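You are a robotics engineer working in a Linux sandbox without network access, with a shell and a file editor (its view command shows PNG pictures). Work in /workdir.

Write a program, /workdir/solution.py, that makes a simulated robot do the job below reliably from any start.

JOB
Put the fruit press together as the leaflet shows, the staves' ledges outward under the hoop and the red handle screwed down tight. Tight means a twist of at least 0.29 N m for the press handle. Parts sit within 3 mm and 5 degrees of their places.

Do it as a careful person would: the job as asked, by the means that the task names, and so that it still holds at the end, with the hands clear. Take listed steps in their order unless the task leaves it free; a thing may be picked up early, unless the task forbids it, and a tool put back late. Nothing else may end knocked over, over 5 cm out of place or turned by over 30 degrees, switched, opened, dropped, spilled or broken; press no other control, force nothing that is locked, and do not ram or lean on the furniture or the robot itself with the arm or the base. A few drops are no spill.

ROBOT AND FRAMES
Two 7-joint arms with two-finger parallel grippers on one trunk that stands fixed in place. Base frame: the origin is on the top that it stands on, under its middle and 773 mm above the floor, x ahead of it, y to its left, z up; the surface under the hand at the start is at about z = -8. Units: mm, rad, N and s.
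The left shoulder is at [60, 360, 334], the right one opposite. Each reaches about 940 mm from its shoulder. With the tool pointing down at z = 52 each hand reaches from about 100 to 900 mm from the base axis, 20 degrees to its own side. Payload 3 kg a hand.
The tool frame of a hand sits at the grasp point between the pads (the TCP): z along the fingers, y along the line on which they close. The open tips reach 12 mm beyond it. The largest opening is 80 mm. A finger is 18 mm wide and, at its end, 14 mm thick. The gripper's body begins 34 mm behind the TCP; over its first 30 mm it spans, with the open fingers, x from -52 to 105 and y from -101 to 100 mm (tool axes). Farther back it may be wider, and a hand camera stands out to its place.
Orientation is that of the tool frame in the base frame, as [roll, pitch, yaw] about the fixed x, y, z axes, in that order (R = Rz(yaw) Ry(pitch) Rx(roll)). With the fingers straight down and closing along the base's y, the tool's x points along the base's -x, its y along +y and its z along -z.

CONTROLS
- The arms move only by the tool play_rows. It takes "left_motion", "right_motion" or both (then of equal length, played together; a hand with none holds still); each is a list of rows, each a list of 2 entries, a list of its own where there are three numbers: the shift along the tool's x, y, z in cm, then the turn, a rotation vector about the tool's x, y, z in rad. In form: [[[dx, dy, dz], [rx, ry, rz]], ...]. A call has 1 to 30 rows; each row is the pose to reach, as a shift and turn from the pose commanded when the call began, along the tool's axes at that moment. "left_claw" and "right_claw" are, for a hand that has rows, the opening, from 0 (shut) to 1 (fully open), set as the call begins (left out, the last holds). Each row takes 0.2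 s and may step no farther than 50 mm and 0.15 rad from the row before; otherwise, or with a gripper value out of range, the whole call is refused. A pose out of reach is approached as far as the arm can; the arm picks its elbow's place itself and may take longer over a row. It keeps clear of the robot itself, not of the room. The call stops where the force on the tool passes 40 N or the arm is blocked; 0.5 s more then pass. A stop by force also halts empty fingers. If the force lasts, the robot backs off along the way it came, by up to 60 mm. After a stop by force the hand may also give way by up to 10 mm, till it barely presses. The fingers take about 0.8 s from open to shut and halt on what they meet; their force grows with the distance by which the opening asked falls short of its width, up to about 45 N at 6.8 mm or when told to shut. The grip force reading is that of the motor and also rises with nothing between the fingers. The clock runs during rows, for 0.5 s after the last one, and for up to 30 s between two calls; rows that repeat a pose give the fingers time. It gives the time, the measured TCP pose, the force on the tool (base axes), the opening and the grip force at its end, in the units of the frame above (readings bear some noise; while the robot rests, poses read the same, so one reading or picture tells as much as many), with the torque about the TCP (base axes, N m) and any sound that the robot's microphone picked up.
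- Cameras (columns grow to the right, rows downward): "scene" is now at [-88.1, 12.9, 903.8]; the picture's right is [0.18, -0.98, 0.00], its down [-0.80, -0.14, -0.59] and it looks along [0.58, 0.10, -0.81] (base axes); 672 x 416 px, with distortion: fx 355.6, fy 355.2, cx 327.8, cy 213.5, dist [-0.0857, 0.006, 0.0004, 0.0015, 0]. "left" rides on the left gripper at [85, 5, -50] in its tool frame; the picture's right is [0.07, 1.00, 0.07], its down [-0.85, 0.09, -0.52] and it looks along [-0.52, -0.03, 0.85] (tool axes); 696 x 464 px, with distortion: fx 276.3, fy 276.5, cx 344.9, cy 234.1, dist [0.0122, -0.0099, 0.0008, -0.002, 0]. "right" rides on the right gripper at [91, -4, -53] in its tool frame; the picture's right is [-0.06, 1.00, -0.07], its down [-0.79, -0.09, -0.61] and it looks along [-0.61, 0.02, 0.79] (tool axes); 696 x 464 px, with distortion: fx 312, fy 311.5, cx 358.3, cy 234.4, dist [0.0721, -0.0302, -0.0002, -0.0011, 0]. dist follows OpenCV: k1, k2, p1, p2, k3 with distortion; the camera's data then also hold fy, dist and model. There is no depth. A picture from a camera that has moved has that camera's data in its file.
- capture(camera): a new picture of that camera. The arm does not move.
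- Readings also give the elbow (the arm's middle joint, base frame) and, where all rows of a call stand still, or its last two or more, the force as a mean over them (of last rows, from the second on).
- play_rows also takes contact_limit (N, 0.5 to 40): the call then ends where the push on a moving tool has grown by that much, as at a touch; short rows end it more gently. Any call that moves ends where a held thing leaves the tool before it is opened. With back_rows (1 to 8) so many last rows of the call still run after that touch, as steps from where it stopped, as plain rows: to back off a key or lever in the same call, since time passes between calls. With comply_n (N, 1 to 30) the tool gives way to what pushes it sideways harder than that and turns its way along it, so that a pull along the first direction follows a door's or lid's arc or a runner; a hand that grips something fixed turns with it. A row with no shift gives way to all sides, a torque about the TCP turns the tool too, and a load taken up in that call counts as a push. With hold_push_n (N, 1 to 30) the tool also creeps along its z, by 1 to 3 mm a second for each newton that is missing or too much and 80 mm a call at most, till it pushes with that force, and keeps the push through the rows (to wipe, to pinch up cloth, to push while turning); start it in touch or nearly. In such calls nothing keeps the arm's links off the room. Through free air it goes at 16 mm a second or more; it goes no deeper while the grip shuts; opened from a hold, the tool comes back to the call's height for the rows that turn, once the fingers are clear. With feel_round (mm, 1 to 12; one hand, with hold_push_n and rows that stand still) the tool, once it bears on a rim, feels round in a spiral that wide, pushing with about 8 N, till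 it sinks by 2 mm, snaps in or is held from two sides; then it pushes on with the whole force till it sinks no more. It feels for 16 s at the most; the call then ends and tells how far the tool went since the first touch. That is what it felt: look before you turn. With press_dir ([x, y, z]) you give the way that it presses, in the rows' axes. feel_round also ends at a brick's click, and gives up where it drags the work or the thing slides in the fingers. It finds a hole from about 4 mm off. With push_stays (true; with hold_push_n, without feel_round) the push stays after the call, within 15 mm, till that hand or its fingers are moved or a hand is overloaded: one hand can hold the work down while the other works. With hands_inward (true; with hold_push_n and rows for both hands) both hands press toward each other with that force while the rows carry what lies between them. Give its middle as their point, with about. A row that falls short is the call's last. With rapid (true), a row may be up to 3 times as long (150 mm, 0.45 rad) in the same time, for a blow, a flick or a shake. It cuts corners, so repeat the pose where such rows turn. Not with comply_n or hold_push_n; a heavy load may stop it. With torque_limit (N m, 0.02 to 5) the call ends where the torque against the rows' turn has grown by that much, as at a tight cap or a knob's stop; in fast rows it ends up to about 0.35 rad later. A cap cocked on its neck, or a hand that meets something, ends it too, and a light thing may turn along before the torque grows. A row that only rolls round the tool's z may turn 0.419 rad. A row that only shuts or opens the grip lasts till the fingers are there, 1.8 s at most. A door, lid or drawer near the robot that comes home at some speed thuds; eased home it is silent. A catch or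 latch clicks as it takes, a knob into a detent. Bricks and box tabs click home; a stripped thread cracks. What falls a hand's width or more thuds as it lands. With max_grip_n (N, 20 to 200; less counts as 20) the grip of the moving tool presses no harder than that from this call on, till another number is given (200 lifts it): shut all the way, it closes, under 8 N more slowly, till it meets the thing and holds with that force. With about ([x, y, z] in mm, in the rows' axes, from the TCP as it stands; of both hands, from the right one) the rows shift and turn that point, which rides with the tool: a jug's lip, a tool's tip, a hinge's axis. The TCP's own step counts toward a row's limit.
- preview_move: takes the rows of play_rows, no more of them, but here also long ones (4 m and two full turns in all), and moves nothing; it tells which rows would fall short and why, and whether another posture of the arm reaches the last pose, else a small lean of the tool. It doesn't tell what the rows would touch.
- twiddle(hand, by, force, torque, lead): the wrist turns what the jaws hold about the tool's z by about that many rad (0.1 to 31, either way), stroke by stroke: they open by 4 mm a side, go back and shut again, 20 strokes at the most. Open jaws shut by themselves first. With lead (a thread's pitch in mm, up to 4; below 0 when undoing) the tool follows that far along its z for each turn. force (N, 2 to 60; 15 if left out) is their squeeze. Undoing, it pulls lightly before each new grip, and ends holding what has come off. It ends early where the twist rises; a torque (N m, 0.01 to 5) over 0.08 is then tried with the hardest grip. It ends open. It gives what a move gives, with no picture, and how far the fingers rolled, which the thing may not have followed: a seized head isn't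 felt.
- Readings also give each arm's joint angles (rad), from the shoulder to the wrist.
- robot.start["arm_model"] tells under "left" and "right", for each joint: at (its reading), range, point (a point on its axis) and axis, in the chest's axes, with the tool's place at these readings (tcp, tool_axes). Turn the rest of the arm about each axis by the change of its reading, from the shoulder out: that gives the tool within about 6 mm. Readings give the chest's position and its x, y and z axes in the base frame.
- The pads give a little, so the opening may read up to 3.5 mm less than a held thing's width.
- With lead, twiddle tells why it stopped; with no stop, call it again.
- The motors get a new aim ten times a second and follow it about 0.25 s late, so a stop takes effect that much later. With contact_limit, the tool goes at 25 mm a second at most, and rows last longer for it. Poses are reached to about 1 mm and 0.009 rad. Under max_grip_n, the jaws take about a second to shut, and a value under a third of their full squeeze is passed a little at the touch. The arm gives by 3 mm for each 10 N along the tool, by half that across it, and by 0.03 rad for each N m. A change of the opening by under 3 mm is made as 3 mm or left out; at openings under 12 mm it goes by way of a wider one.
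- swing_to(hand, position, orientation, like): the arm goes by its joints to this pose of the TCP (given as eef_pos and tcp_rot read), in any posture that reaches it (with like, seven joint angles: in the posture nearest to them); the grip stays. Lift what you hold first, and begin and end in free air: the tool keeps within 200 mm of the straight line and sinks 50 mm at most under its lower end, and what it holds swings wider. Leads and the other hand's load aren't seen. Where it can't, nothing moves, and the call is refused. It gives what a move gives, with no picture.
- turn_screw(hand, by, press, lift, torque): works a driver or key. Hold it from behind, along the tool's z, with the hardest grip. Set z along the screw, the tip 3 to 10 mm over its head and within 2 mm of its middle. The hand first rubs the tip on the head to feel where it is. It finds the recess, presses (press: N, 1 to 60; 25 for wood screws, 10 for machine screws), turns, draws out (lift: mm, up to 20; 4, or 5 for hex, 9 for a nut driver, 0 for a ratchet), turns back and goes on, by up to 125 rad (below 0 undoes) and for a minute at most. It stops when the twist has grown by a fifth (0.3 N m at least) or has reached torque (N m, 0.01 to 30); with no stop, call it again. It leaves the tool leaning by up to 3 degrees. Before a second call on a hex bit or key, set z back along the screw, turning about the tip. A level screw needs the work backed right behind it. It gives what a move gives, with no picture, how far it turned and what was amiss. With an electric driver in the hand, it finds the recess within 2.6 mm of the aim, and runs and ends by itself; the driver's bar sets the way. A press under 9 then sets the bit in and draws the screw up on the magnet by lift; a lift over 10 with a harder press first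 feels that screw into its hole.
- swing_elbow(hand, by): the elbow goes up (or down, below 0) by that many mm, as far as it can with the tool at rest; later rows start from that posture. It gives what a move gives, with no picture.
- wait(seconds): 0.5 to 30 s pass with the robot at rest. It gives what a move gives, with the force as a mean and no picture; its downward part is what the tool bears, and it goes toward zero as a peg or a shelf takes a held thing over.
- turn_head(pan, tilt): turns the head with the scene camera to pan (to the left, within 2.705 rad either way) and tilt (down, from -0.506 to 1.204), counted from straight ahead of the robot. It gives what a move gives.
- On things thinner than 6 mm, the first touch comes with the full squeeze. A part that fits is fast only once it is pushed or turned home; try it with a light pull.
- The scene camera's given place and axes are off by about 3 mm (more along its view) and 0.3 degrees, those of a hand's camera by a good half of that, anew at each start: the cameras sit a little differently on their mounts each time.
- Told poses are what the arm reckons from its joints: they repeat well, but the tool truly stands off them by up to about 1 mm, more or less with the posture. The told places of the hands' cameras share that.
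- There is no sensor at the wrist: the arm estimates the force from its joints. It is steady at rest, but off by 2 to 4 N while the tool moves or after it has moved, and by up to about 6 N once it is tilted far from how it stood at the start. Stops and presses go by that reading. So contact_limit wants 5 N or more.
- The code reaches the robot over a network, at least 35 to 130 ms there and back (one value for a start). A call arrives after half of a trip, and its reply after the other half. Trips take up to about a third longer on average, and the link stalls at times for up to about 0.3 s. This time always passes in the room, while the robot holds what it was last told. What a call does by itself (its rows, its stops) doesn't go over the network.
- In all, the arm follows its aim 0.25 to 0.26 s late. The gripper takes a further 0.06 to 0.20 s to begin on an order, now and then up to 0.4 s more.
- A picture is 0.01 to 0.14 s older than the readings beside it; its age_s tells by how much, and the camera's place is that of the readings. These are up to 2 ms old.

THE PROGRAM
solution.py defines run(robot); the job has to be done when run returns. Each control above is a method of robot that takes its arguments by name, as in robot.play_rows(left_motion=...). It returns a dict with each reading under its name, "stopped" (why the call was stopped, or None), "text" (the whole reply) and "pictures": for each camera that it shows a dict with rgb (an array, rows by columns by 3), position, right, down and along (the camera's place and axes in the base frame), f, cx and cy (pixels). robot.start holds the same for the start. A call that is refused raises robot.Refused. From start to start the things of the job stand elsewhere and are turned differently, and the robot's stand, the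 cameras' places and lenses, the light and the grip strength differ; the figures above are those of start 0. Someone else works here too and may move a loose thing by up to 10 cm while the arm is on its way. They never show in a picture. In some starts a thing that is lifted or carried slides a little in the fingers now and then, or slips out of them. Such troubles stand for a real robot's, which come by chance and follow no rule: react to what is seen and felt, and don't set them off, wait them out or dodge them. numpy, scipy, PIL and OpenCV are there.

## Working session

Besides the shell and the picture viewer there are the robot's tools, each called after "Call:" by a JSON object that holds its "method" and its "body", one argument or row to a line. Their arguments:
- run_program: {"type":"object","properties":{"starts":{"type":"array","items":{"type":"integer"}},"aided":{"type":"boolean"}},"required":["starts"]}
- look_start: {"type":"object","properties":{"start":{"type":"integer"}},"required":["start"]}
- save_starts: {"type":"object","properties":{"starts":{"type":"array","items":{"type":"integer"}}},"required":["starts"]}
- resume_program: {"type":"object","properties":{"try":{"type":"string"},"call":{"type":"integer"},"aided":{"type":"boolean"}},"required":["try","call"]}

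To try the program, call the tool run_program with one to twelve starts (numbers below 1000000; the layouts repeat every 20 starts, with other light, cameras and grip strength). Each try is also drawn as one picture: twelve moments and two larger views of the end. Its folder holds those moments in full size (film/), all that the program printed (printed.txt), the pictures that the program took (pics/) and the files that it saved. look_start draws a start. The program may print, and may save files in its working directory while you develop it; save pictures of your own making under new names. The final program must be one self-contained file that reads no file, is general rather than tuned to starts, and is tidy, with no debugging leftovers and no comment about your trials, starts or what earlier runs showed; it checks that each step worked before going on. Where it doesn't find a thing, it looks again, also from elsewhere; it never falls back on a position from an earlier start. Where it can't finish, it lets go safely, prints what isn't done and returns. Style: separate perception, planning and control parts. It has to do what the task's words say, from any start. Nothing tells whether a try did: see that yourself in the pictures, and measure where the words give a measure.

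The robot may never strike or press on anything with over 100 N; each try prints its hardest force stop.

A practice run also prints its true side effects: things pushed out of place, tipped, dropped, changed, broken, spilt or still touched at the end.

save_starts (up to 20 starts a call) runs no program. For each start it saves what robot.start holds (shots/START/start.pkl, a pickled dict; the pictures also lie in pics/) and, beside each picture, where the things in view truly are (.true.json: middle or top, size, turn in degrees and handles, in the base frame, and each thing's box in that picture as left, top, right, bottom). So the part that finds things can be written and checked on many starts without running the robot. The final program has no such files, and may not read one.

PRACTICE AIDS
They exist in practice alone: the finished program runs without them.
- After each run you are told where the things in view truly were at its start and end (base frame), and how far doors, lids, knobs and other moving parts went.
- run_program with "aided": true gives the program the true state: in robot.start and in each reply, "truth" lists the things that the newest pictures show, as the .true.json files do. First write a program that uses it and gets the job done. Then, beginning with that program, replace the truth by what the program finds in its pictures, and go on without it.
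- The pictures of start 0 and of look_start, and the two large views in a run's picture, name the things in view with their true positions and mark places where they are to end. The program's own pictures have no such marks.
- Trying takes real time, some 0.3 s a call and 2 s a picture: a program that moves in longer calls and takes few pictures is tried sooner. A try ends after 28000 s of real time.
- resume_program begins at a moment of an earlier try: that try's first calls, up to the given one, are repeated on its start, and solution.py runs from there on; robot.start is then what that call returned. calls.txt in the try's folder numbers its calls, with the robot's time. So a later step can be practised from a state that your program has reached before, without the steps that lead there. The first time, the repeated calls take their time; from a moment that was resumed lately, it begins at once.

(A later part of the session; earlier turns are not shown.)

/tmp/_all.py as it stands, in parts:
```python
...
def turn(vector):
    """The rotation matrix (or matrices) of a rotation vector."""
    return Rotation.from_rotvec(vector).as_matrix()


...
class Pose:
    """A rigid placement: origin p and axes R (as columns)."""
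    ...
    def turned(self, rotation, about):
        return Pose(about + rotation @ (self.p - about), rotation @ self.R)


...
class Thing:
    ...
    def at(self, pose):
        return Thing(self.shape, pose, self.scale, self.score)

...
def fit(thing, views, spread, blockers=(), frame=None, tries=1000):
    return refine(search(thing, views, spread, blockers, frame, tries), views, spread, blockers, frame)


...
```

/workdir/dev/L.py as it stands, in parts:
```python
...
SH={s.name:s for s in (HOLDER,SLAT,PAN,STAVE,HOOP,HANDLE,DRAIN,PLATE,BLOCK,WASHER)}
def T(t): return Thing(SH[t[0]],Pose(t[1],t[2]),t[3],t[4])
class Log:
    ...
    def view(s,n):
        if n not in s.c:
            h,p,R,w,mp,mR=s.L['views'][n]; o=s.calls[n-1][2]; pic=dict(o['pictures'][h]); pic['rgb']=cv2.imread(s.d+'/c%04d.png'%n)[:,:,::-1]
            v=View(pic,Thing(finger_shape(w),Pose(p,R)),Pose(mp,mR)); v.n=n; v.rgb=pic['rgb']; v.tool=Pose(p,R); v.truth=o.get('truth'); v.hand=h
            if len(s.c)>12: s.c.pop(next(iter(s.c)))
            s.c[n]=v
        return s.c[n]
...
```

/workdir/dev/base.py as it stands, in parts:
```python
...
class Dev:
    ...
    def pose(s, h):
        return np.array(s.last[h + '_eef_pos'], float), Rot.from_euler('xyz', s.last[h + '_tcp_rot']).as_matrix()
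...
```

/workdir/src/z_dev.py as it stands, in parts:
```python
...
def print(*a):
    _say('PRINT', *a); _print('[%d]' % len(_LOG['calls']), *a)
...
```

```bash
cd /workdir/dev && python3 L.py 2.2 3 027_48:440,463,469,474,480,776:220,120,480,380:raw; ./lg 027_48 395 440 150 | grep -E "PRINT|INJECT|GRIP|STEP|fit " | head -40; ./lg 027_48 491 560 150 | grep -v "fit\|capture" | cut -c1-140 | head -50
```

```text
[395] fit track_pan pan 0.75 [505.69 -54.72 -3.89] moved [ 0.01 -0.06 0. ] tilt 0.0 yaw 6.2
[395] fit fit_seated block 0.62 [506.98 -54.5 107.67] moved [ 0.45 -0.1 0.7 ] tilt 1.3 yaw 6.1
[395] fit fit_seated block 0.61 [507.04 -54.51 107.73] moved [0.74 0.02 0.9 ] tilt 1.4 yaw 6.1
[395] STEP 15 washer
[399] fit fit_lying washer 0.74 [448.83 177.97 4.02] moved [ 0.1 -0.13 -0.44] tilt 0.0 yaw 0.0
[399] fit fit_lying washer 0.74 [448.83 177.93 4.01] moved [ 0.2 0.02 -0.28] tilt 0.4 yaw -0.0
[399] fit look_closely washer 0.80 [448.45 177.89 3.66] moved [-0.38 -0.08 -0.36] tilt 0.0 yaw 0.0
[399] GRIP left washer purpose 0 cost -0.5 w 26.9 open 42.9 depth 5.9 at [ 0. 0. 14.53] lean 0.00
[405] fit fit_held washer 0.70 [506.07 -56.32 166.98] moved [1.17 0.73 0.84] tilt 0.9 yaw 4.5
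[405] fit fit_held washer 0.69 [506.65 -55.96 167.42] moved [1.32 0.69 0.82] tilt 0.6 yaw 3.9
[405] fit track_pan pan 0.75 [505.6 -54.87 -3.89] moved [ 0.19 -0.05 0. ] tilt 0.0 yaw 6.2
[410] fit track_pan pan 0.74 [505.68 -54.8 -3.89] moved [0.2 0.06 0. ] tilt 0.0 yaw 6.2
[410] fit fit_seated washer 0.77 [507.04 -54.13 120.18] moved [0.53 0.17 0.48] tilt 1.4 yaw 6.2
[410] fit fit_seated washer 0.72 [507.76 -53.69 120.97] moved [0.64 0.44 0.63] tilt 2.0 yaw 6.2
[410] STEP 16 handle
[415] fit fit_lying handle 0.72 [713.14 366.3 4.11] moved [-0.18 -0.39 -0.66] tilt 0.0 yaw 83.1
[415] fit fit_lying handle 0.74 [713.38 365.91 3.95] moved [-0.82 -0.77 -0.85] tilt 1.8 yaw 83.3
[415] fit look_closely handle 0.72 [712.77 365.36 3.19] moved [-0.37 -0.94 -0.92] tilt 0.0 yaw 83.0
[415] GRIP left handle purpose 0 cost -1.1 w 25.4 open 41.4 depth 15.2 at [-0. 0. 14.53] lean 0.00
[419] INJECT handle [661.2 260.5 181.2]
[421] PRINT handle: it slipped out of the fingers
[436] fit fit_lying handle 0.73 [661.61 261.07 4.62] moved [ 0.11 -0.18 -0.61] tilt 0.0 yaw 75.3
[436] fit fit_lying handle 0.73 [661.66 261.18 4.62] moved [-1.22 -0.06 -0.29] tilt 0.5 yaw 75.3
[436] fit fit_lying handle 0.73 [661.6 261.07 4.63] moved [ 0.1 -0.19 -2.48] tilt 0.0 yaw 75.3
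[436] fit fit_lying handle 0.73 [661.66 261.18 4.63] moved [-0.23 0.02 -2.48] tilt 0.5 yaw 75.3
[436] fit fit_lying handle 0.73 [661.6 261.07 4.62] moved [ 0.18 -0.28 -2.48] tilt 0.0 yaw 75.3
[436] fit fit_lying handle 0.73 [661.67 261.18 4.64] moved [-1.09 -0.36 -2.5 ] tilt 0.6 yaw 75.3
[440] fit fit_lying handle 0.72 [661.38 261.16 3.62] moved [0.45 0.16 0.16] tilt 0.0 yaw 75.7
[440] fit fit_lying handle 0.73 [661.51 260.94 3.53] moved [-0.12 -0.65 -0.27] tilt 1.1 yaw 75.8
[440] fit look_closely handle 0.73 [661.63 261.25 4.19] moved [0.25 0.09 0.57] tilt 0.0 yaw 75.4
[440] GRIP left handle purpose 0 cost -1.2 w 25.4 open 41.4 depth 15.2 at [ 0. -0. 14.53] lean 0.00
[491] l 6 {que_limit: 0.45} t=874 [505.2 -55.2 144.7] [3.141 0.0 0.253] F [-4.9 4.9 9.8] Tz 0.22 w 25.5 38.4 q [0.9 0.4 -0.1 2.0 0.1 0.7 -2.
[492] l 1 {left_claw: 1.0} t=875 [504.9 -55.5 144.3] [-3.14 0.002 0.251] F [0.3 0.8 0.0] Tz 0.13 w 80.0 0.2 q [0.9 0.4 -0.1 2.0 0.1 0.7 -2.2
[494] l 2 t=876 [506.1 -54.5 144.6] [-3.14 0.002 0.251] F [-0.2 0.6 0.4] Tz 0.19 w 80.0 0.1 q [0.9 0.4 -0.1 2.0 0.1 0.7 -2.2] 
[495] l 8 t=878 [505.7 -54.2 145.4] [3.139 0.003 -2.881] F [0.2 -0.6 -1.8] Tz 0.03 w 80.0 0.0 q [1.4 0.5 -0.7 2.0 0.5 0.8 0.7] 
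[496] l 1 {left_claw: 0.0} t=880 [505.9 -54.8 145.1] [3.14 0.001 -2.883] F [-0.3 -0.2 -1.3] Tz 0.01 w 25.5 37.8 q [1.4 0.5 -0.7 2.0 0.5 0.8 
[497] l 3 t=881 [506.2 -54.8 145.0] [3.14 0.001 -2.883] F [-2.6 1.8 7.2] Tz 0.02 w 25.5 38.3 q [1.4 0.5 -0.7 2.0 0.5 0.8 0.7] 
[498] l 6 {que_limit: 0.45} t=883 [506.4 -55.2 145.0] [-3.137 0.0 2.615] F [-1.7 1.4 7.9] Tz 0.01 w 25.5 37.8 q [1.2 0.5 -0.5 2.0 0.4 0.8 -0
[499] l 6 {que_limit: 0.45} t=886 [506.0 -55.5 144.9] [3.138 0.002 1.827] F [-1.3 0.6 8.2] Tz 0.18 w 25.5 37.8 q [1.1 0.5 -0.4 2.0 0.3 0.7 -
[500] l 6 {que_limit: 0.45} t=887 [505.5 -55.1 143.9] [3.14 0.0 1.042] F [-1.5 -1.2 8.0] Tz -0.06 w 25.6 38.0 q [1.0 0.4 -0.3 2.0 0.2 0.7 -1
[501] l 6 {que_limit: 0.45} t=889 [505.2 -54.9 144.0] [3.138 -0.004 0.257] F [-2.9 1.0 6.2] Tz 0.12 w 25.6 38.0 q [0.8 0.4 -0.1 2.0 0.1 0.7 
[502] l 1 {left_claw: 1.0} t=891 [505.1 -54.7 144.3] [3.14 -0.002 0.255] F [1.0 0.4 -0.9] Tz 0.09 w 79.6 0.1 q [0.8 0.4 -0.1 2.0 0.1 0.7 -2.
[504] l 2 t=892 [506.0 -54.9 145.1] [3.14 -0.002 0.257] F [0.8 0.3 -1.3] Tz 0.02 w 79.6 0.1 q [0.8 0.4 -0.1 2.0 0.1 0.7 -2.2] 
[505] l 8 t=894 [505.6 -54.4 144.7] [-3.14 -0.004 -2.88] F [1.9 -1.0 -1.6] Tz 0.09 w 79.6 0.1 q [1.4 0.5 -0.6 2.0 0.4 0.8 0.7] 
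[506] l 1 {left_claw: 0.0} t=896 [505.7 -54.3 144.9] [-3.14 -0.003 -2.884] F [1.7 -0.7 -0.7] Tz 0.07 w 25.5 38.4 q [1.3 0.5 -0.6 2.0 0.4 0.8
[507] l 3 t=897 [506.0 -54.5 144.9] [3.142 -0.003 -2.884] F [-0.5 0.9 7.6] Tz 0.08 w 25.5 38.2 q [1.3 0.5 -0.6 2.0 0.4 0.8 0.7] 
[508] l 6 {que_limit: 0.45} t=900 [505.6 -54.9 144.8] [-3.14 0.0 2.614] F [-2.8 3.3 9.2] Tz -0.06 w 25.5 37.9 q [1.2 0.5 -0.5 2.0 0.3 0.7 0.
[509] l 6 {que_limit: 0.45} t=902 [505.8 -54.9 144.5] [-3.14 0.002 1.827] F [-3.2 3.3 9.4] Tz 0.08 w 25.5 38.0 q [1.1 0.5 -0.3 2.0 0.2 0.7 -
[510] l 6 {que_limit: 0.45} t=904 [505.6 -55.1 144.5] [3.138 -0.002 1.04] F [-1.8 0.5 7.7] Tz 0.12 w 25.5 37.9 q [0.9 0.4 -0.2 2.0 0.1 0.7 -
[511] l 6 {que_limit: 0.45} t=906 [506.1 -54.8 144.5] [3.14 0.002 0.253] F [-1.1 0.9 7.0] Tz 0.08 w 25.5 38.4 q [0.8 0.4 -0.1 2.0 0.1 0.7 -2
[512] l 1 {left_claw: 1.0} t=908 [506.0 -54.7 144.4] [3.142 0.002 0.253] F [0.9 0.4 -1.5] Tz 0.06 w 79.8 0.0 q [0.8 0.4 -0.1 2.0 0.1 0.7 -2.
[514] l 2 t=909 [506.0 -54.7 144.5] [3.142 0.002 0.253] F [1.0 0.4 -1.5] Tz 0.07 w 79.8 0.0 q [0.8 0.4 -0.1 2.0 0.1 0.7 -2.2] 
[515] l 8 t=911 [506.5 -55.1 144.9] [-3.14 -0.002 -2.88] F [0.3 -0.3 0.4] Tz 0.08 w 79.8 0.0 q [1.3 0.5 -0.6 2.0 0.4 0.8 0.7] 
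[516] l 1 {left_claw: 0.0} t=913 [506.5 -54.8 144.8] [3.142 -0.002 -2.887] F [0.0 0.7 0.6] Tz 0.09 w 25.5 38.0 q [1.3 0.5 -0.6 2.0 0.4 0.8 0
[517] l 3 t=914 [506.6 -54.8 144.8] [-3.14 -0.002 -2.887] F [-2.9 2.9 9.3] Tz 0.1 w 25.5 38.3 q [1.3 0.5 -0.6 2.0 0.4 0.8 0.7] 
[518] l 6 {que_limit: 0.45} t=916 [506.6 -55.4 144.6] [-3.14 0.004 2.611] F [-0.4 0.6 5.4] Tz 0.1 w 25.5 37.6 q [1.2 0.5 -0.5 2.0 0.3 0.7 0.
[519] l 6 {que_limit: 0.45} t=918 [506.0 -56.0 144.5] [3.14 0.004 1.826] F [0.2 0.2 5.5] Tz 0.19 w 25.5 38.0 q [1.1 0.5 -0.3 2.0 0.2 0.7 -0.
[520] l 6 {que_limit: 0.45} t=920 [505.6 -55.6 144.5] [3.14 0.002 1.042] F [-3.3 1.9 7.0] Tz 0.08 w 25.5 38.4 q [0.9 0.4 -0.2 2.0 0.1 0.7 -1
[521] l 6 {que_limit: 0.45} t=921 [505.2 -55.1 144.6] [3.14 -0.002 0.251] F [-4.4 4.5 8.4] Tz 0.32 w 25.5 38.0 q [0.8 0.4 -0.0 2.0 0.0 0.7 -
[522] l 1 {left_claw: 1.0} t=923 [504.9 -55.0 144.3] [-3.141 -0.002 0.253] F [0.2 1.1 0.0] Tz 0.27 w 79.8 0.1 q [0.8 0.4 -0.0 2.0 0.0 0.7 -2
[524] l 2 t=924 [505.9 -55.0 145.4] [-3.141 -0.002 0.253] F [-0.3 1.0 -0.2] Tz 0.18 w 79.8 0.0 q [0.8 0.4 -0.0 2.0 0.0 0.7 -2.2] 
[525] l 8 t=926 [506.0 -54.5 145.2] [-3.14 -0.005 -2.883] F [1.1 -0.6 -0.9] Tz 0.04 w 79.8 0.1 q [1.3 0.5 -0.6 2.0 0.4 0.8 0.8] 
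[526] l 1 {left_claw: 0.0} t=928 [506.2 -54.4 145.2] [3.141 -0.004 -2.883] F [0.9 -0.2 0.4] Tz 0.01 w 25.5 38.2 q [1.3 0.5 -0.6 2.0 0.4 0.8 
[527] l 3 t=929 [506.4 -54.6 145.2] [3.141 -0.005 -2.883] F [-0.8 1.4 8.5] Tz 0.01 w 25.5 37.7 q [1.3 0.5 -0.6 2.0 0.4 0.8 0.8] 
[528] l 6 {que_limit: 0.45} t=931 [506.2 -55.0 145.2] [3.14 0.004 2.614] F [0.8 -0.2 7.9] Tz 0.23 w 25.5 37.7 q [1.2 0.5 -0.4 2.0 0.3 0.7 0.
[529] l 6 {que_limit: 0.45} t=933 [506.0 -55.4 145.0] [-3.14 0.002 1.824] F [-2.1 -0.3 7.7] Tz 0.16 w 25.3 38.0 q [1.0 0.4 -0.3 2.0 0.2 0.7 
[530] l 6 {que_limit: 0.45} t=935 [505.7 -55.3 144.7] [3.136 0.002 1.044] F [0.2 0.2 7.8] Tz 0.16 w 25.3 37.6 q [0.9 0.4 -0.1 2.0 0.1 0.7 -1
[531] l 6 {que_limit: 0.45} t=937 [505.5 -55.1 144.4] [3.14 -0.004 0.256] F [-0.6 -0.3 6.4] Tz 0.24 w 25.3 38.1 q [0.8 0.4 -0.0 2.0 0.0 0.7 
[532] l 1 {left_claw: 1.0} t=938 [505.0 -54.9 144.1] [3.14 -0.002 0.253] F [0.0 -0.4 -0.4] Tz 0.19 w 80.0 0.1 q [0.8 0.4 -0.0 2.0 0.0 0.7 -2
[534] l 2 t=940 [506.2 -55.0 145.2] [3.14 -0.002 0.253] F [-0.1 -0.8 -1.1] Tz 0.06 w 80.0 0.1 q [0.8 0.4 -0.0 2.0 0.0 0.7 -2.1] 
[535] l 8 t=942 [505.3 -54.9 144.3] [3.136 -0.002 -2.88] F [-0.3 -0.1 -1.1] Tz -0.11 w 80.0 0.1 q [1.3 0.5 -0.5 2.0 0.4 0.8 0.8] 
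[536] l 1 {left_claw: 0.0} t=944 [506.1 -54.7 144.9] [3.138 -0.002 -2.885] F [-0.5 0.2 -0.1] Tz -0.04 w 25.3 38.0 q [1.3 0.5 -0.5 2.0 0.4 0.
[537] l 3 t=945 [506.3 -54.8 144.9] [3.138 -0.002 -2.885] F [-3.3 2.3 8.6] Tz -0.04 w 25.3 38.1 q [1.3 0.5 -0.5 2.0 0.4 0.8 0.8] 
[538] l 6 {que_limit: 0.45} t=947 [506.3 -55.2 144.6] [3.14 0.002 2.613] F [-2.0 0.0 8.5] Tz 0.3 w 25.3 37.6 q [1.1 0.5 -0.4 2.0 0.3 0.7 0.0
[539] l 6 {que_limit: 0.45} t=949 [506.1 -55.4 144.4] [3.14 0.0 1.825] F [-2.3 0.9 8.9] Tz 0.02 w 25.1 37.7 q [1.0 0.4 -0.2 2.0 0.2 0.7 -0.7
[540] l 6 {que_limit: 0.45} t=950 [505.8 -55.4 144.4] [3.14 -0.004 1.042] F [-2.0 0.5 5.9] Tz -0.06 w 25.1 38.1 q [0.9 0.4 -0.1 2.0 0.1 0.7 
[541] l 6 {que_limit: 0.45} t=953 [505.6 -55.1 144.4] [3.138 0.0 0.258] F [-1.0 1.7 7.0] Tz 0.17 w 25.1 37.8 q [0.7 0.4 0.0 2.0 0.0 0.7 -2.1
[542] l 1 {left_claw: 1.0} t=955 [505.5 -55.0 144.4] [3.142 0.0 0.257] F [1.0 -0.2 -0.9] Tz 0.1 w 80.0 0.0 q [0.7 0.4 0.0 2.0 -0.0 0.7 -2.1]
[544] l 2 t=956 [506.7 -55.0 145.6] [3.14 0.0 0.257] F [0.9 0.6 -1.2] Tz 0.09 w 80.0 0.1 q [0.7 0.4 0.0 2.0 -0.0 0.7 -2.1] 
[545] l 8 t=958 [506.4 -54.7 145.1] [-3.14 0.0 -2.876] F [0.0 -0.3 -1.4] Tz 0.1 w 80.0 0.0 q [1.3 0.5 -0.5 2.0 0.4 0.8 0.8] 
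[546] l 1 {left_claw: 0.0} t=959 [506.8 -54.7 144.9] [-3.14 0.002 -2.883] F [0.5 0.0 -0.4] Tz 0.12 w 25.1 37.3 q [1.3 0.5 -0.5 2.0 0.4 0.8 0
```

View /workdir/v/a.png

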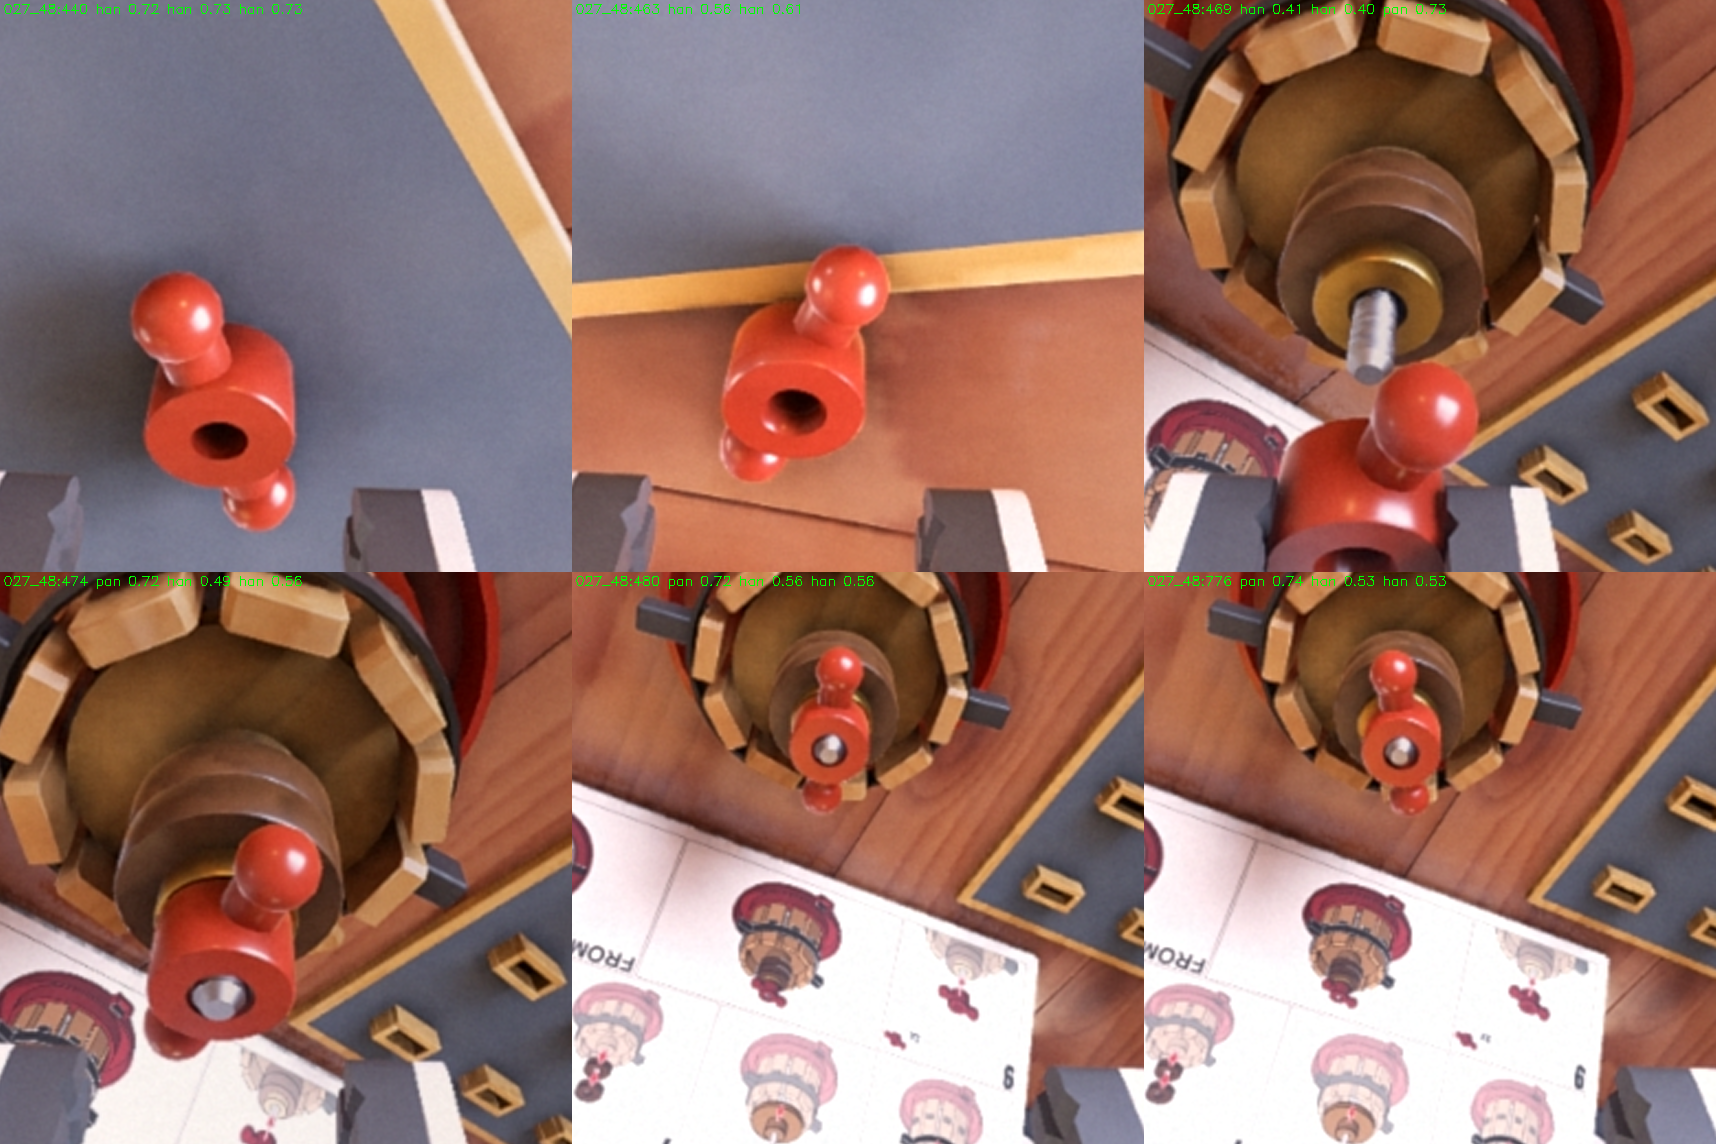

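```bash
cd /workdir/dev && cat > t32.py <<'E'
from L import *
def flip(t): return t.at(t.pose.turned(turn(np.pi*t.pose.x),t.middle))
for name in ('027_48','027_40','027_42','027_45','026_20'):
  try: l=Log(name)
  except Exception as e: continue
  seen=set()
  for f in l.fits:
    if f[4][0]=='handle' and f[4][4]>.4 and (f[0],f[1]) not in seen and f[0]<800:
        seen.add((f[0],f[1])); t=T(f[4]); V=[l.view(n) for n in f[2]]; B=[T(b) for b in f[5] if b[0] in SH]
        a=fit(t,V,(3,3,3,.1,.1,.1),B,Pose(t.middle)); b=fit(flip(t),V,(3,3,3,.1,.1,.1),B,Pose(t.middle))
        print(name,f[0],f[1],f[2],'%.2f flipped %.2f'%(a.score,b.score))
E
python3 t32.py
```

```text
027_48 23 fit_lying [20, 23] 0.68 flipped 0.67
027_48 23 find_parts [20, 23] 0.68 flipped 0.69
027_48 415 fit_lying [415] 0.74 flipped 0.62
027_48 415 look_closely [415, 20, 23] 0.71 flipped 0.65
027_48 436 fit_lying [427, 430, 433, 436] 0.73 flipped 0.69
027_48 436 find_parts [427, 430, 433, 436] 0.73 flipped 0.69
027_48 440 fit_lying [440] 0.73 flipped 0.65
027_48 440 look_closely [440, 427, 430, 433, 436] 0.73 flipped 0.66
027_48 459 fit_lying [450, 453, 456, 459] 0.65 flipped 0.68
027_48 459 find_parts [450, 453, 456, 459] 0.65 flipped 0.68
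027_48 463 fit_lying [463] 0.56 flipped 0.55
027_48 463 look_closely [463, 450, 453, 456, 459] 0.61 flipped 0.65
027_48 469 fit_held [469] 0.40 flipped 0.54
027_48 474 fit_seated [474] 0.49 flipped 0.49
027_48 480 fit_seated [477, 480] 0.57 flipped 0.61
027_48 776 fit_seated [773, 776] 0.54 flipped 0.57
027_48 782 fit_seated [779, 782] 0.52 flipped 0.57
027_40 23 fit_lying [20, 23] 0.63 flipped 0.62
027_40 23 find_parts [20, 23] 0.64 flipped 0.62
027_40 500 fit_lying [500] 0.69 flipped 0.57
027_40 500 look_closely [500, 20, 23] 0.67 flipped 0.61
027_40 507 fit_held [507] 0.70 flipped 0.57
027_40 512 fit_seated [512] 0.70 flipped 0.59
027_40 518 fit_seated [515, 518] 0.66 flipped 0.62
027_40 633 fit_seated [627, 630, 633] 0.61 flipped 0.54
027_42 23 fit_lying [20, 23] 0.67 flipped 0.67
027_42 23 find_parts [20, 23] 0.66 flipped 0.67
027_42 539 fit_lying [539] 0.70 flipped 0.62
027_42 539 look_closely [539, 20, 23] 0.68 flipped 0.63
027_42 546 fit_held [546] 0.66 flipped 0.49
027_42 551 fit_seated [551] 0.68 flipped 0.56
027_42 557 fit_seated [554, 557] 0.67 flipped 0.64
027_42 664 fit_seated [658, 661, 664] 0.64 flipped 0.49
027_45 23 fit_lying [20, 23] 0.68 flipped 0.66
027_45 23 find_parts [20, 23] 0.68 flipped 0.66
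027_45 478 fit_lying [478] 0.67 flipped 0.57
027_45 478 look_closely [478, 20, 23] 0.68 flipped 0.64
027_45 485 fit_held [485] 0.62 flipped 0.53
027_45 490 fit_seated [490] 0.64 flipped 0.59
027_45 496 fit_seated [493, 496] 0.67 flipped 0.63
027_45 593 fit_seated [587, 590, 593] 0.57 flipped 0.40
```

```bash
cd /workdir/dev && ./lg 027_44 150 300 200 | grep -v "capture" | cut -c1-190 | head -120
```

```text
[150] fit fit_lying stave 0.80 [ 551.17 -239.14 1.48] moved [-0.05 0.1 0.01] tilt 0.0 yaw -24.6
[150] fit look_closely stave 0.60 [ 551.09 -239.16 1.41] moved [-0.08 -0.02 -0.07] tilt 0.0 yaw -24.5
[150] GRIP right stave purpose 0 cost -0.6 w 24.5 open 40.5 depth 12.3 at [ 0. 0. 91.04] lean 0.16
[151] r 2 t=255 [553.6 -240.5 108.5] [-3.14 0.16 -0.428] F [0.5 -0.2 0.6] Tz 0.03 w 40.6 0.0 q [-0.2 0.3 0.4 2.3 -0.1 0.7 -2.5] 
[152] r 8 {act_limit: 7} t=257 [550.6 -239.6 88.0] [-3.14 0.16 -0.428] F [-0.8 -0.6 0.7] Tz 0.05 w 40.6 0.0 q [-0.2 0.4 0.4 2.3 -0.1 0.6 -2.5] 
[153] r 1 {ight_claw: 0.0} t=258 [550.6 -239.6 87.9] [-3.14 0.16 -0.428] F [-0.7 -0.6 0.6] Tz 0.05 w 23.7 22.9 q [-0.2 0.4 0.4 2.3 -0.1 0.6 -2.5] 
[154] r 15 t=262 [622.4 -118.6 197.6] [3.141 0.159 -1.585] F [-0.1 -0.3 -0.4] Tz -0.1 w 23.7 23.3 q [0.0 0.3 0.4 2.0 0.0 0.7 -1.2] 
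[154] INJECT stave [ 622.4 -118.6 197.6]
[155] r 1 {ight_claw: 0.36} t=264 [621.9 -118.5 197.5] [3.141 0.159 -1.593] F [0.2 -0.2 -0.6] Tz -0.01 w 28.8 0.1 q [0.0 0.3 0.4 2.0 0.0 0.7 -1.2] 
[156] r 1 {ight_claw: 0.0} t=265 [621.9 -118.5 197.4] [3.141 0.159 -1.593] F [0.1 -0.1 -0.7] Tz -0.02 w 0.0 18.3 q [0.0 0.3 0.4 2.0 0.0 0.7 -1.2] 
[156] PRINT stave: it slipped out of the fingers
[157] r 1 {ight_claw: 0.07} t=266 [621.8 -118.7 197.4] [3.141 0.159 -1.593] F [0.1 -0.1 -0.5] Tz -0.01 w 6.1 0.1 q [0.0 0.3 0.4 2.0 0.0 0.7 -1.2] 
[158] r 20 {ight_claw: 1.0} t=271 [591.4 -71.8 239.5] [-3.141 0.007 2.454] F [-0.7 -0.9 0.6] Tz -0.07 w 80.0 0.0 q [0.4 0.3 0.1 2.0 -0.0 0.9 1.2] 
[159] r 4 {ight_claw: 1.0} t=273 [586.6 -64.0 247.1] [-3.14 -0.013 2.079] F [-0.4 1.1 -0.5] Tz -0.13 w 80.0 0.1 q [0.5 0.3 0.0 2.0 0.0 0.9 1.6] 
[160] r 2 t=274 [586.6 -64.0 247.1] [-3.14 -0.012 2.08] F [-0.4 1.1 -0.5] Tz -0.12 w 80.0 0.0 q [0.5 0.3 0.0 2.0 0.0 0.9 1.6] 
[162] r 13 {ight_claw: 1.0} t=277 [559.3 -137.9 246.6] [-3.14 -0.014 -2.897] F [-0.8 0.1 0.9] Tz -0.02 w 80.0 0.1 q [0.3 0.1 0.1 2.2 -0.0 0.9 0.2] 
[163] r 2 t=278 [559.4 -137.7 246.6] [-3.138 -0.014 -2.899] F [-0.8 0.0 1.0] Tz -0.01 w 80.0 0.0 q [0.3 0.1 0.1 2.2 -0.0 0.9 0.2] 
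[165] r 14 {ight_claw: 1.0} t=281 [629.4 -183.1 246.9] [3.138 -0.019 -1.497] F [-0.9 -1.2 -0.1] Tz -0.05 w 80.0 0.1 q [0.2 0.2 0.2 2.0 -0.1 0.9 -1.3] 
[166] r 2 t=282 [629.3 -183.2 247.0] [3.138 -0.019 -1.499] F [-0.8 -1.2 0.0] Tz -0.06 w 80.0 0.0 q [0.2 0.2 0.2 2.0 -0.1 0.9 -1.3] 
[168] r 14 {ight_claw: 1.0} t=286 [686.7 -121.9 246.7] [3.142 -0.012 -0.098] F [-1.0 -1.1 -0.9] Tz 0.0 w 80.0 0.0 q [0.1 0.5 0.4 1.7 -0.2 1.0 -2.6] 
[169] r 2 t=287 [686.7 -121.9 247.0] [3.142 -0.012 -0.1] F [-0.9 -0.9 -0.6] Tz 0.01 w 80.0 0.0 q [0.1 0.5 0.4 1.7 -0.2 1.0 -2.6] 
[170] fit fit_lying holder 0.86 [ 522.46 -329.04 1.39] moved [-0.02 0.01 -0.07] tilt 0.0 yaw -4.8
[170] fit fit_lying holder 0.90 [ 529.19 -249.16 1.38] moved [-0.1 0.17 0.21] tilt 0.0 yaw -5.0
[170] fit fit_lying holder 0.89 [ 597.6 -335.52 1.36] moved [-0.06 0. -0.06] tilt 0.0 yaw -4.9
[170] fit fit_lying holder 0.88 [ 604.52 -255.65 1.33] moved [ 0.02 -0.24 -0.47] tilt 0.0 yaw -4.7
[170] fit fit_lying holder 0.88 [ 672.85 -342.06 1.17] moved [-0.33 0.09 0.28] tilt 0.0 yaw -4.8
[170] fit fit_lying holder 0.80 [ 449.65 -321.63 3.66] moved [-0.82 -0.47 -0.72] tilt 0.0 yaw -5.8
[171] r 13 {ight_claw: 0.51} t=315 [695.5 -86.3 232.6] [3.14 0.477 0.415] F [-0.3 -0.4 0.4] Tz -0.04 w 41.0 0.0 q [0.3 1.2 0.3 0.4 -0.3 2.0 -3.1] 
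[171] PRINT stave: the right arm does not reach that far
[172] r 1 {ight_claw: 0.59} t=316 [695.4 -86.5 232.8] [3.14 0.478 0.414] F [0.0 -0.1 0.7] Tz -0.06 w 47.0 0.0 q [0.3 1.2 0.3 0.4 -0.3 2.0 -3.1] 
[173] r 6 {ight_claw: 0.51} t=318 [694.1 -86.1 231.9] [3.14 0.48 0.416] F [0.3 0.3 -0.8] Tz -0.05 w 41.0 0.1 q [0.3 1.2 0.4 0.4 -0.3 2.0 -3.1] 
[173] PRINT stave: the right arm does not reach that far
[174] r 1 {ight_claw: 0.59} t=319 [693.9 -86.6 232.2] [3.14 0.483 0.415] F [0.6 -0.1 0.3] Tz -0.06 w 47.0 0.0 q [0.3 1.2 0.4 0.5 -0.3 2.0 -3.1] 
[175] r 6 {ight_claw: 0.51} t=321 [693.2 -86.5 232.1] [3.14 0.484 0.424] F [-0.7 0.5 0.2] Tz -0.01 w 41.0 0.0 q [0.3 1.2 0.3 0.4 -0.3 2.1 -3.1] 
[175] PRINT stave: the right arm does not reach that far
[176] r 1 {ight_claw: 0.59} t=322 [693.1 -86.5 232.1] [3.14 0.485 0.424] F [-0.6 0.4 0.2] Tz -0.01 w 47.0 0.1 q [0.3 1.2 0.3 0.4 -0.3 2.1 -3.1] 
[177] r 6 {ight_claw: 0.51} t=324 [693.1 -86.5 232.0] [3.14 0.485 0.424] F [-0.6 0.4 0.3] Tz -0.01 w 41.0 0.0 q [0.3 1.2 0.3 0.4 -0.3 2.1 -3.1] 
[177] PRINT stave: the right arm does not reach that far
[178] r 1 {ight_claw: 0.59} t=325 [692.4 -86.1 231.7] [3.14 0.483 0.424] F [-1.0 0.6 0.6] Tz 0.04 w 47.0 0.0 q [0.3 1.2 0.3 0.4 -0.3 2.1 -3.1] 
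[179] r 12 {ight_claw: 0.42} t=330 [503.9 -348.9 210.8] [-3.14 0.164 0.175] F [0.4 1.0 0.6] Tz -0.26 w 33.9 0.0 q [-0.2 -0.0 0.2 2.4 -0.0 0.9 -3.3] 
[180] r 11 {act_limit: 9} t=334 [503.8 -348.9 116.0] [3.142 0.166 0.176] F [1.6 -0.1 0.6] Tz 0.07 w 33.9 0.1 q [-0.2 0.2 0.2 2.5 -0.1 0.7 -3.2] 
[181] r 2 t=335 [503.8 -348.9 116.0] [3.142 0.166 0.176] F [1.6 -0.3 0.6] Tz 0.08 w 33.9 0.1 q [-0.2 0.2 0.2 2.5 -0.1 0.7 -3.2] 
[182] fit fit_lying stave 0.83 [ 499.07 -348.82 1.3 ] moved [-0. 0.05 -0.13] tilt 0.0 yaw 10.9
[182] fit look_closely stave 0.74 [ 498.6 -348.95 0.95] moved [-0.48 -0.13 -0.35] tilt 0.0 yaw 10.6
[182] GRIP right stave purpose 0 cost 0.7 w 24.5 open 33.5 depth 12.3 at [ 0. -0. 91.04] lean 0.16
[183] r 2 t=337 [502.0 -348.9 108.5] [-3.14 0.166 0.185] F [1.5 0.0 1.3] Tz 0.04 w 33.9 0.0 q [-0.2 0.2 0.2 2.5 -0.1 0.6 -3.2] 
[184] r 8 {act_limit: 7} t=339 [498.6 -349.9 88.0] [3.142 0.166 0.185] F [1.3 0.5 0.6] Tz -0.01 w 33.9 0.0 q [-0.2 0.2 0.2 2.5 -0.1 0.6 -3.2] 
[185] r 1 {ight_claw: 0.0} t=340 [498.7 -349.8 88.1] [3.142 0.166 0.185] F [1.3 0.2 0.8] Tz -0.02 w 23.7 23.2 q [-0.2 0.2 0.2 2.5 -0.1 0.6 -3.2] 
[186] r 20 t=344 [630.1 -104.9 198.3] [3.138 0.16 -1.719] F [-0.3 -0.5 -0.3] Tz -0.13 w 23.7 23.1 q [0.2 0.4 0.2 2.0 0.1 0.7 -1.1] 
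[187] r 1 t=345 [629.7 -105.2 198.1] [3.138 0.162 -1.718] F [-0.3 -0.4 -0.6] Tz -0.15 w 23.7 22.8 q [0.2 0.4 0.2 2.0 0.1 0.7 -1.1] 
[188] r 2 t=346 [629.7 -105.2 198.1] [3.138 0.162 -1.718] F [-0.2 -0.2 -0.7] Tz -0.15 w 23.7 23.1 q [0.2 0.4 0.2 2.0 0.1 0.7 -1.1] 
[189] fit fit_held stave 0.72 [ 630.05 -106.07 111.8 ] moved [ 0.09 -0.42 0.49] tilt 0.4 yaw -98.5
[189] fit fit_held stave 0.71 [ 630.04 -106.13 111.92] moved [ 0.35 -0.76 0.7 ] tilt 0.3 yaw -98.6
[189] fit track_pan pan 0.64 [638.28 -57.14 -5.8 ] moved [ 0.08 -0.19 0. ] tilt 0.0 yaw -8.5
[190] r 6 t=348 [631.1 -105.3 116.5] [3.131 0.16 -1.719] F [-1.1 -1.0 6.7] Tz -0.11 w 24.0 22.4 q [0.2 0.5 0.2 2.0 0.1 0.6 -1.1] 
[191] r 2 t=349 [631.0 -105.0 116.4] [3.135 0.169 -1.719] F [-2.4 -1.6 12.2] Tz -0.03 w 24.0 22.6 q [0.2 0.5 0.2 2.0 0.1 0.6 -1.1] 
[192] r 2 t=350 [631.8 -104.7 116.1] [3.136 0.173 -1.719] F [-3.6 -0.7 17.3] Tz -0.07 w 24.0 23.4 q [0.2 0.5 0.2 2.0 0.1 0.6 -1.1] 
[192] PRINT stave: the right hand does not get to its goal
[193] r 9 t=354 [638.0 -177.8 234.2] [3.127 0.162 -1.567] F [0.6 -0.1 0.2] Tz 0.02 w 24.0 23.2 q [0.1 0.3 0.2 2.0 0.1 0.9 -1.4] 
[194] r 14 {act_limit: 9} t=359 [637.5 -177.1 106.2] [3.127 0.164 -1.567] F [0.0 0.1 0.7] Tz -0.05 w 24.0 23.6 q [0.1 0.5 0.2 2.0 0.1 0.6 -1.4] 
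[195] r 2 t=360 [637.5 -177.2 106.3] [3.127 0.164 -1.567] F [0.0 0.0 0.8] Tz -0.04 w 24.0 23.2 q [0.1 0.5 0.2 2.0 0.1 0.6 -1.4] 
[196] r 2 t=361 [638.3 -177.2 113.6] [3.128 0.164 -1.576] F [1.1 -0.4 0.0] Tz -0.11 w 24.0 23.2 q [0.1 0.5 0.2 2.0 0.1 0.6 -1.4] 
[197] r 18 {act_limit: 5} t=366 [638.6 -177.1 79.5] [3.128 0.164 -1.576] F [-0.7 -0.3 0.7] Tz 0.03 w 24.0 23.4 q [0.1 0.6 0.2 2.0 0.1 0.5 -1.4] 
[198] r 1 {ight_claw: 0.6} t=367 [638.6 -177.1 79.5] [3.128 0.164 -1.576] F [-0.5 -0.2 0.3] Tz 0.03 w 48.0 0.1 q [0.1 0.6 0.2 2.0 0.1 0.5 -1.4] 
[199] r 3 t=368 [638.5 -181.5 106.4] [3.128 0.164 -1.576] F [0.5 -0.1 -1.3] Tz -0.11 w 48.0 0.0 q [0.1 0.5 0.2 2.0 0.1 0.6 -1.4] 
[200] r 20 {ight_claw: 1.0} t=372 [613.3 -139.4 230.9] [3.14 0.036 2.829] F [-0.4 0.0 1.7] Tz -0.06 w 80.0 0.1 q [0.4 0.2 -0.0 2.0 -0.0 0.8 0.7] 
[201] r 7 {ight_claw: 1.0} t=374 [603.9 -123.1 246.4] [-3.14 -0.016 2.079] F [0.5 -1.3 0.6] Tz -0.08 w 80.0 0.1 q [0.5 0.2 -0.1 2.0 0.0 0.9 1.4] 
[202] r 2 t=376 [604.1 -123.3 246.5] [-3.14 -0.016 2.08] F [0.4 -1.2 0.4] Tz -0.09 w 80.0 0.0 q [0.5 0.2 -0.1 2.0 0.0 0.9 1.4] 
[204] r 13 {ight_claw: 1.0} t=379 [577.2 -197.2 246.3] [3.14 -0.021 -2.903] F [0.3 -0.2 1.6] Tz -0.09 w 80.0 0.0 q [0.3 0.1 -0.0 2.2 0.0 0.9 0.1] 
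[205] r 2 t=380 [577.3 -197.1 246.2] [3.14 -0.021 -2.903] F [0.3 -0.1 1.5] Tz -0.1 w 80.0 0.0 q [0.3 0.1 -0.0 2.2 0.0 0.9 0.1] 
[207] r 14 {ight_claw: 1.0} t=383 [647.5 -242.5 246.4] [3.14 -0.014 -1.499] F [-0.7 -0.5 0.4] Tz -0.17 w 80.0 0.1 q [0.2 0.2 -0.0 2.0 -0.0 0.9 -1.4] 
[208] r 2 t=384 [647.4 -242.4 246.3] [3.14 -0.014 -1.501] F [-0.8 -0.5 0.4] Tz -0.16 w 80.0 0.2 q [0.2 0.2 -0.0 2.0 -0.0 0.9 -1.4] 
[210] r 14 {ight_claw: 1.0} t=388 [703.9 -180.4 246.3] [3.138 -0.014 -0.098] F [-1.0 -0.4 0.4] Tz -0.07 w 80.0 0.0 q [0.1 0.4 0.2 1.7 -0.1 1.0 -2.7] 
[211] r 2 t=389 [703.9 -180.5 246.5] [3.138 -0.014 -0.1] F [-1.1 -0.6 0.7] Tz -0.07 w 80.0 0.0 q [0.1 0.4 0.2 1.7 -0.1 1.0 -2.7] 
[212] fit look_round stave 0.86 [ 620.69 -127.95 26.64] moved [-0.1 -0.44 0.17] tilt 90.1 yaw -47.1
[212] fit look_round holder 0.91 [ 528.87 -249.04 1.29] moved [-0.32 0.12 -0.09] tilt 0.2 yaw -4.9
[212] fit look_round holder 0.91 [ 597.19 -335.61 1.05] moved [-0.41 -0.1 -0.31] tilt 0.2 yaw -5.1
[212] fit look_round holder 0.91 [ 672.5 -342.05 0.85] moved [-0.35 0.01 -0.32] tilt 0.5 yaw -4.9
[212] fit look_round holder 0.92 [ 604.15 -255.56 1.08] moved [-0.37 0.09 -0.25] tilt 0.2 yaw -4.9
[212] fit fit_lying holder 0.89 [ 528.78 -249.07 0.86] moved [0.13 0.33 0.61] tilt 0.0 yaw -4.7
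[212] fit fit_lying holder 0.88 [ 521.93 -329.12 1.08] moved [0.1 0.39 0.38] tilt 0.0 yaw -4.8
[212] fit fit_lying holder 0.89 [ 604.18 -255.51 0.88] moved [-0.02 0.07 -0.24] tilt 0.0 yaw -4.9
[212] fit fit_lying holder 0.89 [ 597.27 -335.75 0.88] moved [-0.11 0.2 0.18] tilt 0.0 yaw -5.0
[212] fit fit_lying holder 0.90 [ 672.58 -342.27 0.64] moved [-0.22 0.06 0.2 ] tilt 0.0 yaw -5.1
[212] fit fit_lying holder 0.76 [ 454.03 -320.34 7.21] moved [-0.22 -0.12 -0.12] tilt 0.0 yaw -5.2
[212] fit fit_lying holder 0.84 [ 515.23 -409.12 1.08] moved [0.12 0.19 0.05] tilt 0.0 yaw -4.8
[212] fit fit_lying holder 0.68 [ 440.83 -402.76 1.9 ] moved [ 0.07 -0.35 0.08] tilt 0.0 yaw -5.2
[212] fit fit_lying holder 0.86 [ 590.39 -415.57 0.98] moved [-0.19 0.07 -0.07] tilt 0.0 yaw -4.9
[213] r 20 {ight_claw: 1.0} t=416 [621.0 -123.2 235.0] [-3.142 0.033 -2.323] F [0.8 0.5 0.8] Tz -0.1 w 80.0 0.1 q [0.4 0.3 -0.0 2.0 0.0 0.9 -0.4] 
[214] r 2 t=417 [621.0 -123.3 234.7] [3.14 0.033 -2.321] F [0.7 0.5 0.6] Tz -0.1 w 80.0 0.0 q [0.4 0.3 -0.0 2.0 0.0 0.9 -0.4] 
[216] r 12 {ight_claw: 1.0} t=420 [643.6 -121.6 234.2] [3.138 0.038 -1.117] F [-1.3 0.1 0.4] Tz 0.0 w 80.0 0.0 q [0.3 0.4 0.1 1.9 0.0 0.9 -1.6] 
[217] r 2 t=422 [643.5 -121.6 234.4] [3.138 0.038 -1.119] F [-1.0 0.5 0.2] Tz 0.01 w 80.0 0.0 q [0.3 0.3 0.1 1.9 0.0 0.9 -1.6] 
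[218] fit track_pan pan 0.69 [638.05 -57.34 -5.8 ] moved [-0.08 0.12 0. ] tilt 0.0 yaw -8.5
[218] fit fit_seated stave 0.00 [ 631.91 -105.13 6.46] moved [ 0.07 0.23 -0.19] tilt 1.6 yaw -103.3
[218] fit fit_seated stave 0.06 [ 628.4 -107.75 15.12] moved [-0.69 -0.85 -2.08] tilt 3.2 yaw -96.2
[219] r 12 {ight_claw: 1.0} t=425 [620.6 -122.9 234.4] [3.14 0.037 -2.321] F [0.1 -0.4 -0.2] Tz 0.05 w 80.0 0.1 q [0.4 0.3 -0.0 2.0 0.0 0.9 -0.4] 
[220] r 2 t=426 [620.6 -123.1 234.4] [3.14 0.035 -2.321] F [0.0 -0.4 0.0] Tz 0.06 w 80.0 0.0 q [0.4 0.3 -0.0 2.0 0.0 0.9 -0.4] 
[222] r 12 {ight_claw: 1.0} t=429 [643.1 -122.5 234.4] [3.138 0.033 -1.123] F [0.3 0.3 1.5] Tz 0.07 w 80.0 0.0 q [0.3 0.3 0.1 1.9 -0.0 0.9 -1.6] 
[223] r 2 t=430 [643.1 -122.5 234.5] [3.138 0.033 -1.124] F [0.3 0.5 1.5] Tz 0.07 w 80.0 0.1 q [0.3 0.3 0.1 1.9 -0.0 0.9 -1.6] 
[224] fit track_pan pan 0.69 [638.01 -57.13 -5.8 ] moved [-0.03 0.07 0. ] tilt 0.0 yaw -8.6
[224] fit fit_seated stave 0.04 [ 632.06 -104.8 5.79] moved [ 0.24 0.17 -0.34] tilt 1.3 yaw -99.4
[224] fit fit_seated stave 0.04 [ 631.98 -104.29 7.76] moved [ 0.71 -0.08 -6.32] tilt 7.2 yaw -107.5
[225] r 13 {ight_claw: 0.51} t=435 [500.8 -401.9 191.2] [-3.136 0.159 0.06] F [0.6 0.9 0.8] Tz -0.03 w 41.0 0.1 q [-0.1 -0.0 0.0 2.5 -0.0 0.9 -3.3] 
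[226] r 9 {act_limit: 9} t=438 [501.1 -401.1 115.6] [-3.138 0.159 0.06] F [-1.5 -1.4 0.8] Tz -0.06 w 41.0 0.1 q [-0.1 0.2 0.0 2.5 -0.0 0.7 -3.3] 
[227] r 2 t=439 [501.1 -401.1 115.6] [-3.138 0.159 0.06] F [-1.5 -1.5 0.8] Tz -0.06 w 41.0 0.0 q [-0.1 0.2 0.0 2.5 -0.0 0.7 -3.3] 
[228] fit fit_lying stave 0.81 [ 495.76 -400.05 1.43] moved [ 0.16 -0.05 0.04] tilt 0.0 yaw 3.6
[228] fit look_closely stave 0.72 [ 495.8 -400.09 1.42] moved [ 0.04 -0.04 -0.01] tilt 0.0 yaw 3.3
[228] GRIP right stave purpose 0 cost -0.1 w 24.5 open 40.5 depth 12.3 at [ 0. 0. 91.04] lean 0.16
[229] r 2 t=441 [498.6 -399.8 107.9] [-3.138 0.16 0.06] F [-0.5 -1.4 1.3] Tz 0.03 w 41.0 0.1 q [-0.1 0.2 0.0 2.5 -0.0 0.6 -3.3] 
[230] r 8 {act_limit: 7} t=443 [496.1 -399.9 87.3] [-3.136 0.16 0.06] F [-0.2 -0.3 1.3] Tz -0.04 w 41.0 0.1 q [-0.0 0.2 -0.0 2.5 -0.0 0.6 -3.3] 
[231] r 1 {ight_claw: 0.0} t=444 [496.0 -399.9 87.4] [-3.136 0.159 0.06] F [-0.2 -0.4 1.4] Tz -0.03 w 23.7 23.3 q [-0.0 0.2 -0.0 2.5 -0.0 0.6 -3.3] 
[232] r 20 t=449 [631.2 -106.1 196.3] [-3.14 0.157 -1.715] F [0.2 -1.2 0.2] Tz 0.02 w 23.7 23.1 q [0.3 0.4 0.1 2.0 0.2 0.7 -1.2] 
[233] r 2 t=450 [631.1 -106.2 196.2] [3.141 0.157 -1.714] F [0.3 -0.9 0.3] Tz 0.02 w 23.7 23.6 q [0.3 0.4 0.1 2.0 0.2 0.7 -1.2] 
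[234] fit fit_held stave 0.71 [ 630.36 -106.06 110.32] moved [ 0.03 -0.2 0.32] tilt 0.6 yaw -98.8
[234] fit fit_held stave 0.70 [ 630.32 -106.11 110.4 ] moved [-0.15 -0.45 0.42] tilt 0.6 yaw -98.5
[234] fit track_pan pan 0.65 [638.18 -56.99 -5.8 ] moved [0.08 0.14 0. ] tilt 0.0 yaw -8.6
[235] r 6 t=452 [631.2 -105.5 115.8] [-3.131 0.159 -1.712] F [-0.1 -0.1 5.6] Tz 0.0 w 24.0 23.0 q [0.3 0.5 0.1 2.0 0.2 0.6 -1.2] 
[236] r 2 t=453 [631.0 -105.7 115.7] [-3.128 0.161 -1.703] F [-1.1 0.0 10.9] Tz -0.03 w 24.0 22.7 q [0.3 0.5 0.1 2.0 0.2 0.6 -1.2] 
[237] r 2 t=454 [631.5 -105.9 115.7] [-3.131 0.164 -1.714] F [-1.3 0.2 14.5] Tz 0.04 w 24.0 22.6 q [0.3 0.5 0.1 2.0 0.2 0.6 -1.2] 
[237] PRINT stave: the right hand does not get to its goal
```

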